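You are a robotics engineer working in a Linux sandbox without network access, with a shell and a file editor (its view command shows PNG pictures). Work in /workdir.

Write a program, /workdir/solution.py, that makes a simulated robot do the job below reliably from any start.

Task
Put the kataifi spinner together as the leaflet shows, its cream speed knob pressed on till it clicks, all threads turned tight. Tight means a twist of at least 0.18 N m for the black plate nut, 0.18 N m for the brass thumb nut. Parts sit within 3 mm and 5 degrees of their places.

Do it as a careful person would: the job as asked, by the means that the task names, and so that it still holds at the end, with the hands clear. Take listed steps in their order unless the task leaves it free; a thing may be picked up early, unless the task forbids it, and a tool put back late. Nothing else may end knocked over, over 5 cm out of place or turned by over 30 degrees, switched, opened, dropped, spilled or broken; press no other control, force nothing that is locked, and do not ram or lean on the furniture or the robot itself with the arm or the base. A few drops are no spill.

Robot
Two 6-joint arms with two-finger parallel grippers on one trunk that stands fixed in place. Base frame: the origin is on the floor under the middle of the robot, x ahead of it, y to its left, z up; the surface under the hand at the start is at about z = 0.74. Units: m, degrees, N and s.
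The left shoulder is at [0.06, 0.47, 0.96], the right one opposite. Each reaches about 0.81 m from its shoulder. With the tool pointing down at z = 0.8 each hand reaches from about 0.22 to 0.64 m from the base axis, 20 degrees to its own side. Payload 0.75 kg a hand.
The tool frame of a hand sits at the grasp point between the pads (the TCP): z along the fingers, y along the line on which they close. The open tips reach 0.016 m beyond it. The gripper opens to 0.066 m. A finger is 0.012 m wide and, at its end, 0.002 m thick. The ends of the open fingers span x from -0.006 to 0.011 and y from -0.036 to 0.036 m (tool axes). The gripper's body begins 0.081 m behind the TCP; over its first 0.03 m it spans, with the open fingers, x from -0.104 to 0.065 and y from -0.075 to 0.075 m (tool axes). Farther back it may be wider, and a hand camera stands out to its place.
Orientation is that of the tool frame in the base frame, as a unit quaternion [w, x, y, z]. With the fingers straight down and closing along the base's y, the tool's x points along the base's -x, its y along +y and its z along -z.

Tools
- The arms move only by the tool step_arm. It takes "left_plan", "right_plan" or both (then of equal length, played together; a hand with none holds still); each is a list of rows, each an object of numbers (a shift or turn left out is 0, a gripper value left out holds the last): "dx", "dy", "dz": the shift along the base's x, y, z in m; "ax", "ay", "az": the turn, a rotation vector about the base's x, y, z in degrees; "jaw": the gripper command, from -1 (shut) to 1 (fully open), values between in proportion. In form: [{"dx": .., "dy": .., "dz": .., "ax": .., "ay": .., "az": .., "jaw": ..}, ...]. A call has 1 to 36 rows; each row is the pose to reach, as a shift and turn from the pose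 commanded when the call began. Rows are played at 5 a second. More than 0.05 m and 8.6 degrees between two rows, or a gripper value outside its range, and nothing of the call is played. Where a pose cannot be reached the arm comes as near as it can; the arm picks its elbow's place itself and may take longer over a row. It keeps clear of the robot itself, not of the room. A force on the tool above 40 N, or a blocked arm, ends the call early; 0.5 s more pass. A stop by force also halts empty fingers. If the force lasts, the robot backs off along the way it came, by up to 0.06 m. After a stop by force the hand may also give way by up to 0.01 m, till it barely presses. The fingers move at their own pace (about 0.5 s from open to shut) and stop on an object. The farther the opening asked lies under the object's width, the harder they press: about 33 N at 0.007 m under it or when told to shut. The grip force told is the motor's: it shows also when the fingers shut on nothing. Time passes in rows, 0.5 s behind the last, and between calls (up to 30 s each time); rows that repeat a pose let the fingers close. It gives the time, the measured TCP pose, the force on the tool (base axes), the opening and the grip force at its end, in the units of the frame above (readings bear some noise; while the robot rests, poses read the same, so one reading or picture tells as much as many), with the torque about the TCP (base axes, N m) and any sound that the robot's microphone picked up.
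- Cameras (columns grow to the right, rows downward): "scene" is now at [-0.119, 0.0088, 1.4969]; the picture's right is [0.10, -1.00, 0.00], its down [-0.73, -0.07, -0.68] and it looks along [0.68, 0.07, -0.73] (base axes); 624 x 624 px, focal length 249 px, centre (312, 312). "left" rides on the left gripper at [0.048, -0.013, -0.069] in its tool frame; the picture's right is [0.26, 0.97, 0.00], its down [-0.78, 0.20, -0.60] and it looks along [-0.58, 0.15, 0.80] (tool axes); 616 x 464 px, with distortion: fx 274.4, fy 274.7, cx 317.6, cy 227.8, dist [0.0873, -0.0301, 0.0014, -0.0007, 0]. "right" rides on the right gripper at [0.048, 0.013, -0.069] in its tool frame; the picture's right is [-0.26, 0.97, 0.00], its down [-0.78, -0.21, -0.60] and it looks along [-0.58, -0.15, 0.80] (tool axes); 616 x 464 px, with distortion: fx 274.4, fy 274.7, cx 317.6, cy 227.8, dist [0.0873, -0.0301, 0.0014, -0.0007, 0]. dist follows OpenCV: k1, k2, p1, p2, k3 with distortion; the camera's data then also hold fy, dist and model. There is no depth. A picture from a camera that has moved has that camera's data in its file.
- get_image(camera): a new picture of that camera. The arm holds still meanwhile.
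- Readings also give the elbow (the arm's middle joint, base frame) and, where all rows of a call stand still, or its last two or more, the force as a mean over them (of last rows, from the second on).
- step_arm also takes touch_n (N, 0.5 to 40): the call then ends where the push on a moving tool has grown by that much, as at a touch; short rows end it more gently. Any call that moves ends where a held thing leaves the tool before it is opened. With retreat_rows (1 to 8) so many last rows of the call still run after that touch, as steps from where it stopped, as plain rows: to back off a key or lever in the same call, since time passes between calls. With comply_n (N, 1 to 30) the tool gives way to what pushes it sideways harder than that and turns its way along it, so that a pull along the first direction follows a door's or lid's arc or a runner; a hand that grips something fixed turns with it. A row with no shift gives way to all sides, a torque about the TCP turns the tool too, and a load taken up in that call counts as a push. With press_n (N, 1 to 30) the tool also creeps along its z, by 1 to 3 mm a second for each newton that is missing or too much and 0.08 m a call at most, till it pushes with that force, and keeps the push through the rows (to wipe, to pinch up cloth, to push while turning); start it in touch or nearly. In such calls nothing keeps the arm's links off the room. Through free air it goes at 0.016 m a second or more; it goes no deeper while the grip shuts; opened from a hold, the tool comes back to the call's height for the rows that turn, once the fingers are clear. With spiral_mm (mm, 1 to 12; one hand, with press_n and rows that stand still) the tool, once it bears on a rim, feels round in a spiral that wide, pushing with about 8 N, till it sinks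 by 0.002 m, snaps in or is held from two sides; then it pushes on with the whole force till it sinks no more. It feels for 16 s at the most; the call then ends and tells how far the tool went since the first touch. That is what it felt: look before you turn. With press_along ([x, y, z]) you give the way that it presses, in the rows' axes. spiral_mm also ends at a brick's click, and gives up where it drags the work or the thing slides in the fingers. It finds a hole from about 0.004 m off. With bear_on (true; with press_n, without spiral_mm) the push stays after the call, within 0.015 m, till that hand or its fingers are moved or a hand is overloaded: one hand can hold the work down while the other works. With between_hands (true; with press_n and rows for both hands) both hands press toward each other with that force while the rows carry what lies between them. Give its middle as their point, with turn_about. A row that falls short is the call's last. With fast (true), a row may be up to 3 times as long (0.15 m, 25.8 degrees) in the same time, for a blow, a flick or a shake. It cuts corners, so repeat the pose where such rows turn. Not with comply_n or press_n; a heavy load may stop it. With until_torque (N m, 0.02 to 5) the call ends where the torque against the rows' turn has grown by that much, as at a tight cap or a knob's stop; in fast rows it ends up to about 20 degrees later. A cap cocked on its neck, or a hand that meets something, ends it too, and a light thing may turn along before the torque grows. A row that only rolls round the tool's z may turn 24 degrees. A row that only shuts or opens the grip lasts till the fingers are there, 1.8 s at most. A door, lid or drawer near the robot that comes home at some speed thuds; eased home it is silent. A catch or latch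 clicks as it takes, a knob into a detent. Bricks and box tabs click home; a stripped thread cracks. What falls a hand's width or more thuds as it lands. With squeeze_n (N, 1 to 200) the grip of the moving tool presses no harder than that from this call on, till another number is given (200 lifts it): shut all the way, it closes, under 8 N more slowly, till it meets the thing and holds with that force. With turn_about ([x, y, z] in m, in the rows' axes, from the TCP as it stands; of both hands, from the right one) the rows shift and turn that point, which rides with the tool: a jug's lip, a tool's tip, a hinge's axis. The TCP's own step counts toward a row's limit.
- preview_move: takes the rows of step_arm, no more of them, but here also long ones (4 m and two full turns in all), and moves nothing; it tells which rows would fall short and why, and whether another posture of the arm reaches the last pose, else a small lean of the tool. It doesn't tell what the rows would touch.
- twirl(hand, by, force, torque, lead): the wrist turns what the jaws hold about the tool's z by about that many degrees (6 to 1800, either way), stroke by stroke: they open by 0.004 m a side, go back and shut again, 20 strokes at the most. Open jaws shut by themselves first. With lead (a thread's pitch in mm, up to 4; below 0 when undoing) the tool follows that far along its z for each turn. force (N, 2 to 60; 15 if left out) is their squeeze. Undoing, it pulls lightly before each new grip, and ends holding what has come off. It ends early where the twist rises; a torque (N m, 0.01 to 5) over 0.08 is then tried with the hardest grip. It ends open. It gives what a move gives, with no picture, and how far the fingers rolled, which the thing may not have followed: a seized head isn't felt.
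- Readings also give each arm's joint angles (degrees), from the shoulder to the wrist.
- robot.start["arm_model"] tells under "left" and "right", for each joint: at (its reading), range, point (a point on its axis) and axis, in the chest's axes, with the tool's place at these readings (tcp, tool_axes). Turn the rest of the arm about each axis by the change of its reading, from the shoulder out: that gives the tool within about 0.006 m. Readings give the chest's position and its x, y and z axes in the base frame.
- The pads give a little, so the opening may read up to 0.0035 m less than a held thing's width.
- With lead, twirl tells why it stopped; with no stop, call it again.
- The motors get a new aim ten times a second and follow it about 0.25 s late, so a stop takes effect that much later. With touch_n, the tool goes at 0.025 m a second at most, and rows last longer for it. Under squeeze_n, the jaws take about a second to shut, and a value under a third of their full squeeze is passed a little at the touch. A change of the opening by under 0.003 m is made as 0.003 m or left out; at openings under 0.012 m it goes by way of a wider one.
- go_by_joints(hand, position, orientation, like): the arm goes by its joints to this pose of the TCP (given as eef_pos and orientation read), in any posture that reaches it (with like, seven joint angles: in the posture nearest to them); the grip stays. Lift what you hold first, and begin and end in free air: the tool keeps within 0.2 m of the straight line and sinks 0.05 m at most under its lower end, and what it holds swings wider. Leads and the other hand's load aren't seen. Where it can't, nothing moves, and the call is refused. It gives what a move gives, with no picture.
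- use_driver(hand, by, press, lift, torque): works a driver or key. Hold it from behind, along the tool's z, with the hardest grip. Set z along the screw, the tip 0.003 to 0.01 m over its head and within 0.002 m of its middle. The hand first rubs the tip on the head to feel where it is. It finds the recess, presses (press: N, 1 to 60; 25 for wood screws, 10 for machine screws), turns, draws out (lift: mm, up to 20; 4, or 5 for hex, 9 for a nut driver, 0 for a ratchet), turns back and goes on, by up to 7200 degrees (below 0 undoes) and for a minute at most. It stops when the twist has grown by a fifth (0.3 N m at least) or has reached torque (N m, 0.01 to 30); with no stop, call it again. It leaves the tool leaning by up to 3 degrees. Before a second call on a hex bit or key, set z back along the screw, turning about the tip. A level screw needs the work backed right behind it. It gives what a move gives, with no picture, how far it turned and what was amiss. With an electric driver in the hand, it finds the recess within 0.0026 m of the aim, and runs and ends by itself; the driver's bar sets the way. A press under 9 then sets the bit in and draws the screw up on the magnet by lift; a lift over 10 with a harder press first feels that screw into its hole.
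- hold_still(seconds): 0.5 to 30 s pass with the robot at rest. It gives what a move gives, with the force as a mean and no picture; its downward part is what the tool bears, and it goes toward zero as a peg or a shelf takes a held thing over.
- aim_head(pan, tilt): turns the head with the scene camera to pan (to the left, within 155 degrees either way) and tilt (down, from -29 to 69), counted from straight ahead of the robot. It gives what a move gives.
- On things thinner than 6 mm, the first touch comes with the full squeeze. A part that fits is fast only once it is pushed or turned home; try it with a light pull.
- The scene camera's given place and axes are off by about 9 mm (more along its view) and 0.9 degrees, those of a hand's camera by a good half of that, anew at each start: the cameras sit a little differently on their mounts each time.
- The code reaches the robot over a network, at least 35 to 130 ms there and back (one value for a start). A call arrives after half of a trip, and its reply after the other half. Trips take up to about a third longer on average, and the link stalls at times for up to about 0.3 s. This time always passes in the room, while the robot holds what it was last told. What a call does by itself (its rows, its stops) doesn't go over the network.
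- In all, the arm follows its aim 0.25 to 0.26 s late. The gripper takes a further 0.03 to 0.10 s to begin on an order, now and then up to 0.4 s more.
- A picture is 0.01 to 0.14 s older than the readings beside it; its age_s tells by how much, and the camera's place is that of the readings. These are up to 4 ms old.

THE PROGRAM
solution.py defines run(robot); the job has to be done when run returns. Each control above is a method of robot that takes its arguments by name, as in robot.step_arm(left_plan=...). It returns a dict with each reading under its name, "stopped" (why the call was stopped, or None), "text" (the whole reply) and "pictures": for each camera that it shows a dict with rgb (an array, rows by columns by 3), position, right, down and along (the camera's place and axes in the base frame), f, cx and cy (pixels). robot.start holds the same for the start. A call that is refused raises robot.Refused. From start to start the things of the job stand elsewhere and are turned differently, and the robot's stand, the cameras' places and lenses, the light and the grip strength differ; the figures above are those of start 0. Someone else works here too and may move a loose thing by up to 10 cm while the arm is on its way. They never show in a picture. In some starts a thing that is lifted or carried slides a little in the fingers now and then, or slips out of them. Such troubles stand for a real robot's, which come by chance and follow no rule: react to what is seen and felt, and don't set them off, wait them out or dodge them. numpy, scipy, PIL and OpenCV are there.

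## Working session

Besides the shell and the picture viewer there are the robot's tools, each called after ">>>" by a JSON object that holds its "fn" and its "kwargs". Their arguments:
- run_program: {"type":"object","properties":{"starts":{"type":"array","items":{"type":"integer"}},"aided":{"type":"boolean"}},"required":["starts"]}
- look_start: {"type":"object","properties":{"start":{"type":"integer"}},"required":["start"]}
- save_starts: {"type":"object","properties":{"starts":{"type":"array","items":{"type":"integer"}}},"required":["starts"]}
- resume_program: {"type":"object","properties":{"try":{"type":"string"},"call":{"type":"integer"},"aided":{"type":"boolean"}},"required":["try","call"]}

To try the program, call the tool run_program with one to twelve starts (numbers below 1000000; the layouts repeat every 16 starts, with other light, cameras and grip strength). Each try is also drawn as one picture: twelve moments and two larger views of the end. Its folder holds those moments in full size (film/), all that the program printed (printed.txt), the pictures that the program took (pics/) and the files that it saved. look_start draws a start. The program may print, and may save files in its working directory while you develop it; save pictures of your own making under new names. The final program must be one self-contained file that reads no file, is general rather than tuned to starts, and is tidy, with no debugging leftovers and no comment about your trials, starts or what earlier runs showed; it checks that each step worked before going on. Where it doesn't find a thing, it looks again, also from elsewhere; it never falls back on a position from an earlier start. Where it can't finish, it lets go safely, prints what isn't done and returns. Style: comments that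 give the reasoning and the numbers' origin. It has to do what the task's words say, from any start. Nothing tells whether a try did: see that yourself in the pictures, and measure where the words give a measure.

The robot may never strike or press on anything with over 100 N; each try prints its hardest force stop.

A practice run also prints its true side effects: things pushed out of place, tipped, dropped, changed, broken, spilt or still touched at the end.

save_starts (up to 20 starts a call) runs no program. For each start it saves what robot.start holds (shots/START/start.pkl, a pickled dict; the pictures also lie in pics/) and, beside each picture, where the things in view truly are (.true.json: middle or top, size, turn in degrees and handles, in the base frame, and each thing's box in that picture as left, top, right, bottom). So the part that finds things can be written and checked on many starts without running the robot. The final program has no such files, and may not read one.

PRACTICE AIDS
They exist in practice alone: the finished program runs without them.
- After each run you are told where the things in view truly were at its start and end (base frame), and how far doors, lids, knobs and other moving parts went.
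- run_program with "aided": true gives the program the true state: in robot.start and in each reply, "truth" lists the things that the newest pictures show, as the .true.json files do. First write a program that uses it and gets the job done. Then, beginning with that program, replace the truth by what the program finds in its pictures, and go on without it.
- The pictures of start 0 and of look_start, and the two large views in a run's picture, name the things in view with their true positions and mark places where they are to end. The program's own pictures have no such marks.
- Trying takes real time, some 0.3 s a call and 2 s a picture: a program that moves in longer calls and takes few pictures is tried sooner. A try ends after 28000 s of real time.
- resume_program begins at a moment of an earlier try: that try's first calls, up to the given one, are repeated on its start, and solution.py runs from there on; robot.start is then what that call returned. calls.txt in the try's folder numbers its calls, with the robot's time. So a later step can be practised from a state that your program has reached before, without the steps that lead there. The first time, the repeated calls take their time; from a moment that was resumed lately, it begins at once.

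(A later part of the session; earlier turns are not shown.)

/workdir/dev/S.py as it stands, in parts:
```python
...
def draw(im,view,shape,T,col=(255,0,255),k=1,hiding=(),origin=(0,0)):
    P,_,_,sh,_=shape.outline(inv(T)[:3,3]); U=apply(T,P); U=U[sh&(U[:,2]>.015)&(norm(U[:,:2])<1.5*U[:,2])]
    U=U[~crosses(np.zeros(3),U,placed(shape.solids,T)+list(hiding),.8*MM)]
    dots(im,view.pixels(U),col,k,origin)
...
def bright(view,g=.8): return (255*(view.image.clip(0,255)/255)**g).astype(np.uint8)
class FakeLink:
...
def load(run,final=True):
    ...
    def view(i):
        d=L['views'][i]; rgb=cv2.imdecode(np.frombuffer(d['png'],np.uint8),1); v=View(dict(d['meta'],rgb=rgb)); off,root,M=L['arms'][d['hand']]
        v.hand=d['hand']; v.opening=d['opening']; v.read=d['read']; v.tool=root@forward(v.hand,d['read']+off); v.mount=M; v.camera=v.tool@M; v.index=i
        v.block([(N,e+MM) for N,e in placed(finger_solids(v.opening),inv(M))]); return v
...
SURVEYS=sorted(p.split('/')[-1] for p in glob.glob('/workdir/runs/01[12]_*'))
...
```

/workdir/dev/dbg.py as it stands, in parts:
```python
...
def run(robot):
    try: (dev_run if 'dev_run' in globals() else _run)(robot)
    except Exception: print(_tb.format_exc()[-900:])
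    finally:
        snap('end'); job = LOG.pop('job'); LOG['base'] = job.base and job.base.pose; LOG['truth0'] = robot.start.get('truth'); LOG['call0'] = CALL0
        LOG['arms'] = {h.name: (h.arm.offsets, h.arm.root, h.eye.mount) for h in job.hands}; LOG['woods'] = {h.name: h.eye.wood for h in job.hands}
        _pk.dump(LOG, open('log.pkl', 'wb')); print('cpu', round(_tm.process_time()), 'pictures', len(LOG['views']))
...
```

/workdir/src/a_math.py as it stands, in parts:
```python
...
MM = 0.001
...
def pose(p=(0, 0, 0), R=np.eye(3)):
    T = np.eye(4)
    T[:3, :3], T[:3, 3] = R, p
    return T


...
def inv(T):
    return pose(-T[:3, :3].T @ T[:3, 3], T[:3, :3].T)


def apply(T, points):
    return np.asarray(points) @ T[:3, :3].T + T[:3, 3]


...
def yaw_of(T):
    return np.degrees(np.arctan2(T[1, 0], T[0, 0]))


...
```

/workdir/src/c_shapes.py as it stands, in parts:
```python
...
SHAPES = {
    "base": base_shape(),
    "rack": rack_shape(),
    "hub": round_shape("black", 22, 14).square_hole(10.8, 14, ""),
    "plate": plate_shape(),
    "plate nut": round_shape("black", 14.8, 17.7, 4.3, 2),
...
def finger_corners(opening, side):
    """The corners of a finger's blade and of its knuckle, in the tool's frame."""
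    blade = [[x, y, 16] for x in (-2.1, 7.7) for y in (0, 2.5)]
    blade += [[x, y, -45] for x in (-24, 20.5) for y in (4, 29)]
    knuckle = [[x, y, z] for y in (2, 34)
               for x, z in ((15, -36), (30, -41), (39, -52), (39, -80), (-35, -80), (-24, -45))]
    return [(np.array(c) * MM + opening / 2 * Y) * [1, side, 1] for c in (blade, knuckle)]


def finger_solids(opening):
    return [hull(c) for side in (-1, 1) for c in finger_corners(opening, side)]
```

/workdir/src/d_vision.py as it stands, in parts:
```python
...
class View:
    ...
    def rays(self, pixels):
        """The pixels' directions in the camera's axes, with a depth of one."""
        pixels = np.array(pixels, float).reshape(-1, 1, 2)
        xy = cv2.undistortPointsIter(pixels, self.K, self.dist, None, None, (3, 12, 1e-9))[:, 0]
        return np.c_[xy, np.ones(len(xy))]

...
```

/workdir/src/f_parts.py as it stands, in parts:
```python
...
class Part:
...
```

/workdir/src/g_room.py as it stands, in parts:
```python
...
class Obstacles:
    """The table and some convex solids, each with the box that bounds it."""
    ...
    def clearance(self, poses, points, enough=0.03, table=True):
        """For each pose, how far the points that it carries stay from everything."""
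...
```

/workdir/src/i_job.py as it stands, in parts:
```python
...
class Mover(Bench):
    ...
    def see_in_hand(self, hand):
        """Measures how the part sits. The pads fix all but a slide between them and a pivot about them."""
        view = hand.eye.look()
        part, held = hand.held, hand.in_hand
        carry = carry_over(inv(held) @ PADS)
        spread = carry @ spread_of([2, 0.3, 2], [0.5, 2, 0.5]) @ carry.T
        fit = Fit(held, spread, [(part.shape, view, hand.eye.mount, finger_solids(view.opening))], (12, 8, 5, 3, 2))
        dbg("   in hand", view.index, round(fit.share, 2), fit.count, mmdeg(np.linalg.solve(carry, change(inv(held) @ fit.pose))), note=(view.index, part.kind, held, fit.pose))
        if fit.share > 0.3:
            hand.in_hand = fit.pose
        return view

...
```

View /workdir/runs/021_start0/film.png

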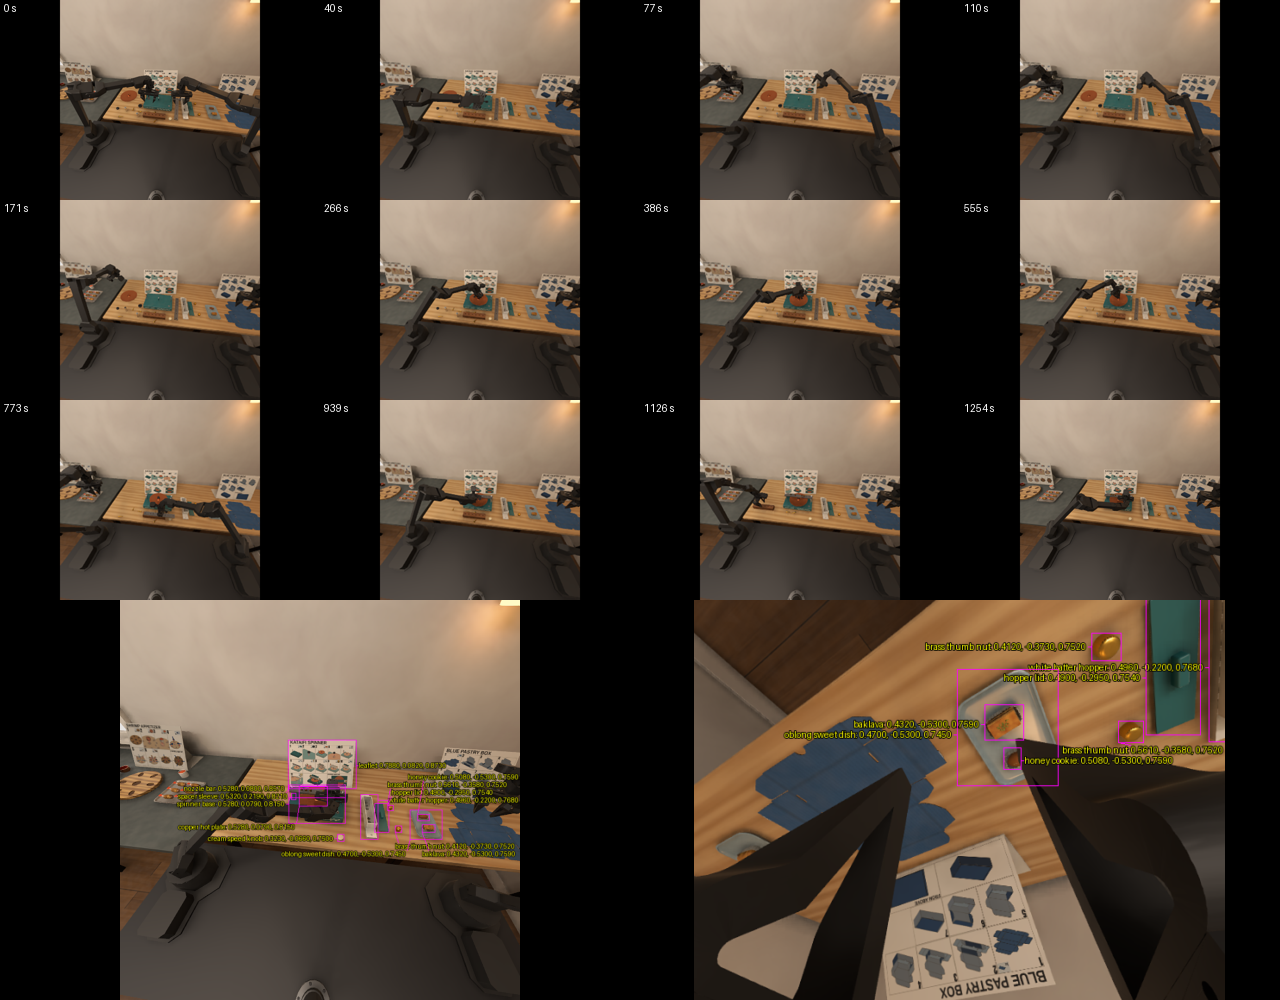

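```bash
cd /workdir/dev; cat sheet.py; export OMP_NUM_THREADS=1; cat > t6.py <<'E'
from S import *
import sys
L=load(sys.argv[1]); ims=[]
for i in map(int,sys.argv[2:]):
    v=L['view'](i); im=bright(v).copy(); im[v.blocked>0]=(im[v.blocked>0]*.8+[40,0,0]).astype(np.uint8)
    for n in L['notes']:
        if n[0]==i:
            draw(im,v,SHAPES[n[1]],inv(v.mount)@n[3])
    cv2.putText(im,str(i),(5,25),0,.8,(255,255,0),2); ims.append(cv2.resize(im,None,fx=.62,fy=.62,interpolation=cv2.INTER_AREA))
while len(ims)%3: ims.append(ims[0]*0)
cv2.imwrite('/workdir/v/a.png',np.vstack([np.hstack(ims[k:k+3]) for k in range(0,len(ims),3)])[...,::-1])
E
python t6.py 021_start0 52 58 60 76 94 96
```

```text
import sys,pickle,numpy as np
from PIL import Image,ImageDraw
def pics(run):
    L=pickle.load(open(run+'/log.pkl','rb'))
    return [(kw.get('name',''),c,p,r) for n,kw,r in L for c,p in r['pictures'].items()]
def sheet(ims,out='v/a.png',cols=3,scale=1.0,labels=None):
    ims=[Image.fromarray(i) if isinstance(i,np.ndarray) else i for i in ims]
    w=int(max(i.width for i in ims)*scale);h=int(max(i.height for i in ims)*scale)
    W=Image.new('RGB',(w*cols,h*((len(ims)+cols-1)//cols)))
    for k,i in enumerate(ims):
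        i=i.resize((int(i.width*scale),int(i.height*scale)),Image.LANCZOS)
        if labels: ImageDraw.Draw(i).text((3,3),str(labels[k]),fill=(255,255,0))
        W.paste(i,((k%cols)*w,(k//cols)*h))
    W.save(out)
def plot(series,w=600,h=150,title=''):
    import cv2
    im=np.full((h,w,3),255,np.uint8); xs=np.concatenate([s[0] for s in series]); ys=np.concatenate([s[1] for s in series])
    x0,x1,y0,y1=xs.min(),xs.max()+1e-9,ys.min(),ys.max()+1e-9
    for (x,y),c in zip(series,[(220,0,0),(0,0,220),(0,150,0),(200,120,0),(150,0,150),(0,150,150)]):
        p=np.c_[5+(np.array(x)-x0)/(x1-x0)*(w-10),h-5-(np.array(y)-y0)/(y1-y0)*(h-10)].astype(np.int32)
        cv2.polylines(im,[p],False,c,1,cv2.LINE_AA)
        for q in p: cv2.circle(im,tuple(map(int,q)),2,c,-1)
    cv2.putText(im,f'{title} y {y0:.2f}..{y1:.2f} x {x0:.1f}..{x1:.1f}',(5,12),0,.4,(0,0,0)); im[-1]=0; im[:,-1]=0
    return im
```

View /workdir/v/a.png

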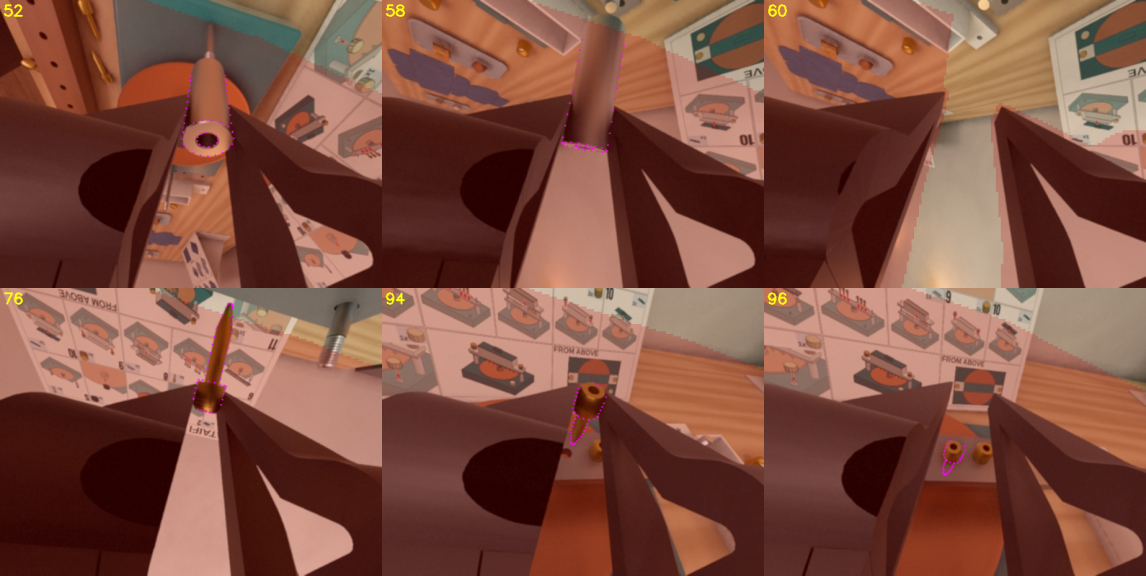

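```bash
cd /workdir/dev; export OMP_NUM_THREADS=1; cat > t7.py <<'E'
from S import *
ims=[]
for r,idx in [('021_start0',[76,58,44,38,63]),('021_start10',[32,38]),('021_start2',[32,38])]+[(r,[2,3]) for r in SURVEYS[3:10]]:
    L=load(r)
    for i in idx:
        v=L['view'](i); dark=cv2.morphologyEx((v.image.max(-1)<70).astype(np.uint8),cv2.MORPH_OPEN,np.ones((9,9)))
        out=[]
        for u in ([10,60,120,180] if v.hand=='left' else [605,555,495,435]):
            col=dark[:,u]; run=np.convolve(col,np.ones(40),'valid')>38
            if not run.any(): continue
            w=run.argmax(); d=v.mount[:3,:3]@v.rays([[u,w]])[0]; c=v.mount[:3,3]
            f=lambda z:((c+d*(z*MM-c[2])/d[2])/MM)
            out.append(f'x(-50)={f(-50)[0]:.1f} x(-40)={f(-40)[0]:.1f} y={abs(f(-45)[1])-v.opening*500:.0f}')
        print(r[4:],i,v.hand[0],(v.mount[:3,3]/MM).round(1),round(v.opening*1000),' | '.join(out))
E
python t7.py
```

```text
start0 76 l [ 40.5 -15.3 -65.9] 13 x(-50)=28.0 x(-40)=20.2 y=30 | x(-50)=29.4 x(-40)=22.3 y=26 | x(-50)=29.4 x(-40)=22.4 y=22 | x(-50)=29.8 x(-40)=23.1 y=17
start0 58 l [ 40.5 -15.3 -65.9] 20 x(-50)=29.5 x(-40)=22.5 y=26 | x(-50)=29.5 x(-40)=22.6 y=23 | x(-50)=29.3 x(-40)=22.2 y=18 | x(-50)=30.7 x(-40)=24.6 y=14
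start0 44 l [ 40.5 -15.3 -65.9] 29 x(-50)=29.3 x(-40)=22.3 y=21 | x(-50)=29.1 x(-40)=21.9 y=18 | x(-50)=28.9 x(-40)=21.6 y=14 | x(-50)=31.5 x(-40)=25.8 y=9
start0 38 l [ 40.5 -15.3 -65.9] 32 x(-50)=29.3 x(-40)=22.3 y=20 | x(-50)=29.1 x(-40)=22.0 y=17 | x(-50)=30.3 x(-40)=24.0 y=12 | x(-50)=31.8 x(-40)=26.2 y=8
start0 63 r [ 48.8  16.2 -71. ] 40 x(-50)=45.0 x(-40)=43.2 y=16 | x(-50)=45.7 x(-40)=44.3 y=13 | x(-50)=46.7 x(-40)=45.6 y=9 | x(-50)=36.3 x(-40)=30.3 y=5
start10 32 l [ 44.7 -12.6 -63.8] 43 x(-50)=39.7 x(-40)=36.2 y=7 | x(-50)=39.1 x(-40)=35.1 y=5 | x(-50)=38.5 x(-40)=34.0 y=2 | x(-50)=36.7 x(-40)=30.9 y=-1
start10 38 l [ 44.7 -12.6 -63.8] 31 x(-50)=30.9 x(-40)=21.0 y=17 | x(-50)=32.5 x(-40)=23.8 y=13 | x(-50)=34.3 x(-40)=26.8 y=9 | x(-50)=35.9 x(-40)=29.6 y=4
start2 32 l [ 44.7 -14.  -68.7] 42 x(-50)=29.1 x(-40)=20.8 y=16 | x(-50)=29.0 x(-40)=20.6 y=12 | x(-50)=32.7 x(-40)=26.2 y=7 | x(-50)=34.3 x(-40)=28.8 y=2
start2 38 l [ 44.7 -14.  -68.7] 31 x(-50)=29.9 x(-40)=22.0 y=21 | x(-50)=29.5 x(-40)=21.5 y=18 | x(-50)=31.5 x(-40)=24.4 y=12 | x(-50)=33.6 x(-40)=27.6 y=7
start17 2 l [ 50.2 -11.9 -70.7] 40 x(-50)=30.7 x(-40)=21.2 y=19 | x(-50)=32.2 x(-40)=23.5 y=14 | x(-50)=34.9 x(-40)=27.5 y=8 | x(-50)=37.2 x(-40)=30.9 y=2
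start17 3 r [ 55.4  17.  -70. ] 40 x(-50)=32.4 x(-40)=20.8 y=23 | x(-50)=33.2 x(-40)=22.1 y=18 | x(-50)=37.1 x(-40)=28.0 y=11 | x(-50)=40.6 x(-40)=33.3 y=5
start18 2 l [ 55.6  -8.8 -74.5] 40 x(-50)=31.4 x(-40)=21.5 y=20 | x(-50)=32.5 x(-40)=23.1 y=15 | x(-50)=36.1 x(-40)=28.1 y=8 | x(-50)=39.2 x(-40)=32.5 y=1
start18 3 r [ 38.4  13.1 -61.3] 40 x(-50)=30.9 x(-40)=24.2 y=8 | x(-50)=31.6 x(-40)=25.6 y=5 | x(-50)=32.4 x(-40)=27.1 y=2 | x(-50)=37.4 x(-40)=36.6 y=-2
start19 2 l [ 55.4 -11.5 -74.6] 40 x(-50)=31.1 x(-40)=21.3 y=22 | x(-50)=31.7 x(-40)=22.0 y=17 | x(-50)=35.3 x(-40)=27.1 y=10 | x(-50)=38.6 x(-40)=31.8 y=3
start19 3 r [ 46.2  14.7 -70.1] 40 x(-50)=29.8 x(-40)=21.6 y=18 | x(-50)=31.1 x(-40)=23.6 y=13 | x(-50)=33.2 x(-40)=26.8 y=8 | x(-50)=35.2 x(-40)=29.8 y=2
start20 2 l [ 44.   -7.9 -73.7] 40 x(-50)=28.6 x(-40)=22.2 y=16 | x(-50)=29.3 x(-40)=23.1 y=11 | x(-50)=31.0 x(-40)=25.6 y=5 | x(-50)=32.6 x(-40)=27.9 y=-1
start20 3 r [ 51.7  12.4 -72.1] 40 x(-50)=30.9 x(-40)=21.5 y=19 | x(-50)=32.4 x(-40)=23.7 y=14 | x(-50)=35.5 x(-40)=28.1 y=7 | x(-50)=38.2 x(-40)=32.0 y=1
start22 2 l [ 44.8  -9.2 -64.9] 40 x(-50)=32.4 x(-40)=24.1 y=10 | x(-50)=33.7 x(-40)=26.3 y=6 | x(-50)=35.1 x(-40)=28.7 y=2 | x(-50)=36.5 x(-40)=30.9 y=-3
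start22 3 r [ 43.3  14.3 -71.9] 40 x(-50)=28.9 x(-40)=22.3 y=19 | x(-50)=28.9 x(-40)=22.3 y=15 | x(-50)=30.7 x(-40)=24.9 y=9 | x(-50)=32.5 x(-40)=27.6 y=3
start23 2 l [ 46.9 -15.  -67.6] 40 x(-50)=30.7 x(-40)=21.5 y=18 | x(-50)=31.8 x(-40)=23.3 y=14 | x(-50)=34.0 x(-40)=26.7 y=9 | x(-50)=36.0 x(-40)=29.9 y=4
start23 3 r [ 46.9  11.8 -73. ] 40 x(-50)=29.4 x(-40)=21.8 y=18 | x(-50)=30.6 x(-40)=23.5 y=13 | x(-50)=32.8 x(-40)=26.6 y=7 | x(-50)=34.9 x(-40)=29.7 y=1
start24 2 l [ 43.4  -9.3 -54.7] 40 x(-50)=39.1 x(-40)=29.9 y=-1 | x(-50)=39.6 x(-40)=31.4 y=-3 | x(-50)=40.1 x(-40)=33.0 y=-5 | x(-50)=40.6 x(-40)=34.5 y=-7
start24 3 r [ 45.6  16.3 -67.3] 40 x(-50)=30.4 x(-40)=21.6 y=18 | x(-50)=31.7 x(-40)=23.7 y=14 | x(-50)=33.8 x(-40)=26.9 y=8 | x(-50)=35.6 x(-40)=29.9 y=3
```

```bash
cd /workdir; export OMP_NUM_THREADS=1; python - <<'E'
import re
p='src/c_shapes.py'; s=open(p).read()
s=s.replace("((15, -36), (30, -41), (39, -52), (39, -80), (-35, -80), (-24, -45))","((17, -33), (29, -50), (35, -64), (35, -80), (-35, -80), (-24, -45))")
open(p,'w').write(s)
p='src/i_job.py'; s=open(p).read()
s=s.replace("hand.eye.mount, finger_solids(view.opening))], (12","hand.eye.mount, ())], (12")
open(p,'w').write(s)
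E
cd dev; cat > t6.py <<'E'
from S import *
import sys
ims=[]
for a in sys.argv[1:]:
    if not a.isdigit(): L=load(a); continue
    i=int(a); v=L['view'](i); im=bright(v).copy(); im[v.blocked>0]=(im[v.blocked>0]*.8+[0,0,50]).astype(np.uint8)
    for n in L['notes']:
        if n[0]==i: draw(im,v,SHAPES[n[1]],inv(v.mount)@n[3])
    cv2.putText(im,str(i),(5,25),0,.8,(255,255,0),2); ims.append(cv2.resize(im,None,fx=.62,fy=.62,interpolation=cv2.INTER_AREA))
while len(ims)%3: ims.append(ims[0]*0)
cv2.imwrite('/workdir/v/a.png',np.vstack([np.hstack(ims[k:k+3]) for k in range(0,len(ims),3)])[...,::-1])
E
python t6.py 021_start0 52 76 94 021_start10 38 012_start18 3 012_start24 2
```

```text
(no output)
```

View /workdir/v/a.png

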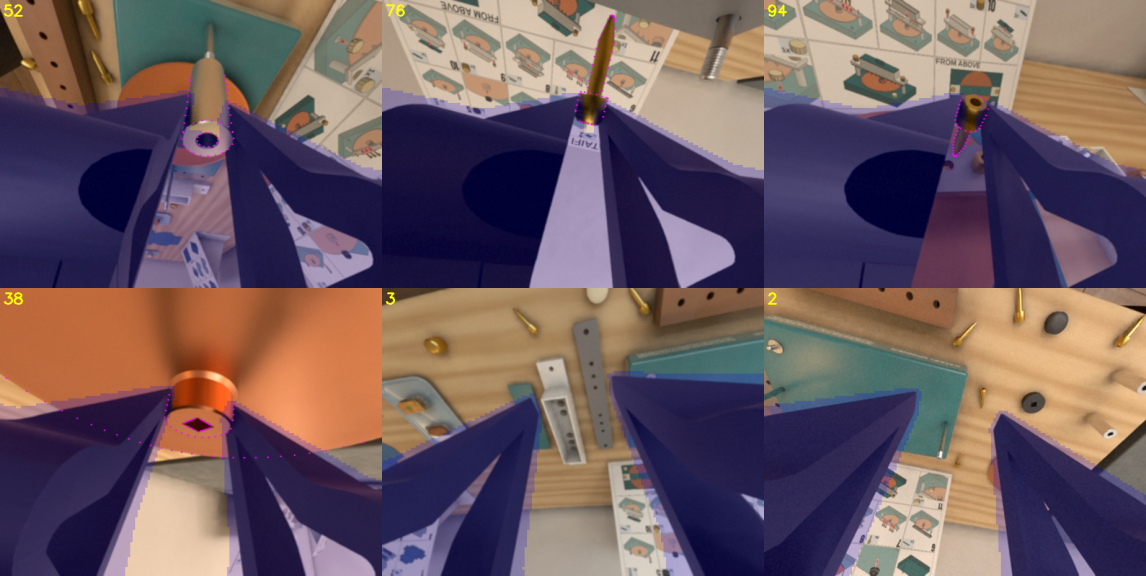

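```bash
cd /workdir; export OMP_NUM_THREADS=1; python - <<'E'
p='src/c_shapes.py'; s=open(p).read()
s=s.replace("""    knuckle = [[x, y, z] for y in (2, 34)
               for x, z in ((17, -33), (29, -50), (35, -64), (35, -80), (-35, -80), (-24, -45))]""",
"""    profile = ((17, 12, -33), (29, 15, -50), (35, 15, -64), (35, 15, -80), (-35, 6, -80), (-24, 6, -45))
    knuckle = [[x, y, z] for x, inner, z in profile for y in (inner, 34)]""")
s=s.replace("for x in (-24, 20.5) for y in (4, 29)]","for x, inner in ((-24, 5.5), (20.5, 9)) for y in (inner, 29)]")
open(p,'w').write(s)
E
cd dev; python t6.py 021_start0 52 76 94 021_start10 38 012_start18 3 012_start24 2
```

```text
(no output)
```

View /workdir/v/a.png

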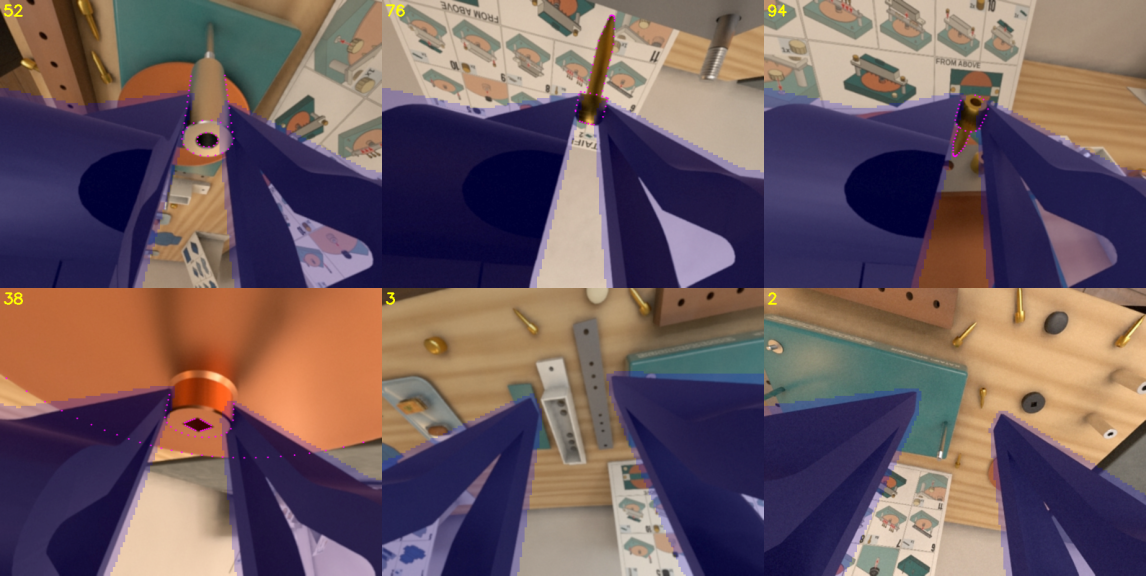

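```bash
cd /workdir/dev; export OMP_NUM_THREADS=1
cat > t8.py <<'E'
from S import *
for r in SURVEYS:
    P=[Part(k,T) for k,T,s in pickle.load(open(f'/workdir/runs/{r}/parts.pkl','rb'))]; B=inv(pose(P[0].pose[:3,3])); out=[]
    for p in P[1:]:
        O=Obstacles([(P[0].shape,P[0].pose)]); g=O.clearance(p.pose,p.shape.skin,.1,table=False)[0]
        if g<.03:
            others=sorted((Obstacles([(o.shape,o.pose)]).clearance(p.pose,p.shape.skin,.1,table=False)[0],o.kind) for o in P[1:] if o is not p)[:1]
            out.append(f'{p.kind} {(apply(B,p.middle)[:2]/MM).round()} yaw {yaw_of(p.pose):.0f} gap {g/MM:.0f} next {others[0][1]} {others[0][0]/MM:.0f}')
    print(r[9:],' | '.join(out))
E
python t8.py
```

```text
0 hub [-73. 208.] yaw 10 gap 25 next nozzle 39 | nozzle [-147.   35.] yaw -67 gap 28 next rack 11
10 nozzle [-134.  187.] yaw 90 gap 25 next sleeve 24
5 nozzle [-145.   46.] yaw 52 gap 24 next rack 10 | nozzle [-144. -106.] yaw -83 gap 21 next nozzle 18 | nozzle [-116.   11.] yaw 75 gap -0 next nozzle 22 | nozzle [-161. -155.] yaw -2 gap 22 next rack 6
17 nozzle [-132. -112.] yaw -128 gap 15 next rack 8
18 
19 
20 nozzle [-144.   31.] yaw -74 gap 27 next rack 12 | nozzle [-146. -135.] yaw -84 gap 17 next rack 12
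22 nozzle [-150.  -71.] yaw 78 gap 30 next rack 4
23 bar [ -15. -202.] yaw -0 gap 22 next hopper 18 | nozzle [-116.  169.] yaw 27 gap 9 next rack 17 | nozzle [-135.  -63.] yaw 83 gap 21 next rack 10
24 bar [ -13. -199.] yaw -0 gap 17 next hopper 16 | nozzle [-154.  139.] yaw -34 gap 23 next rack 11
25 bar [ -54. -213.] yaw 178 gap 28 next hopper 16 | sleeve [ -2. 195.] yaw -0 gap 25 next hub 55
27 
28 nozzle [-148. -104.] yaw -105 gap 29 next rack 13 | nozzle [-147.   89.] yaw 47 gap 28 next rack 4
29 nozzle [-144.   -5.] yaw -65 gap 24 next rack 6
31 nozzle [-150.  142.] yaw 25 gap 20 next rack 17
```

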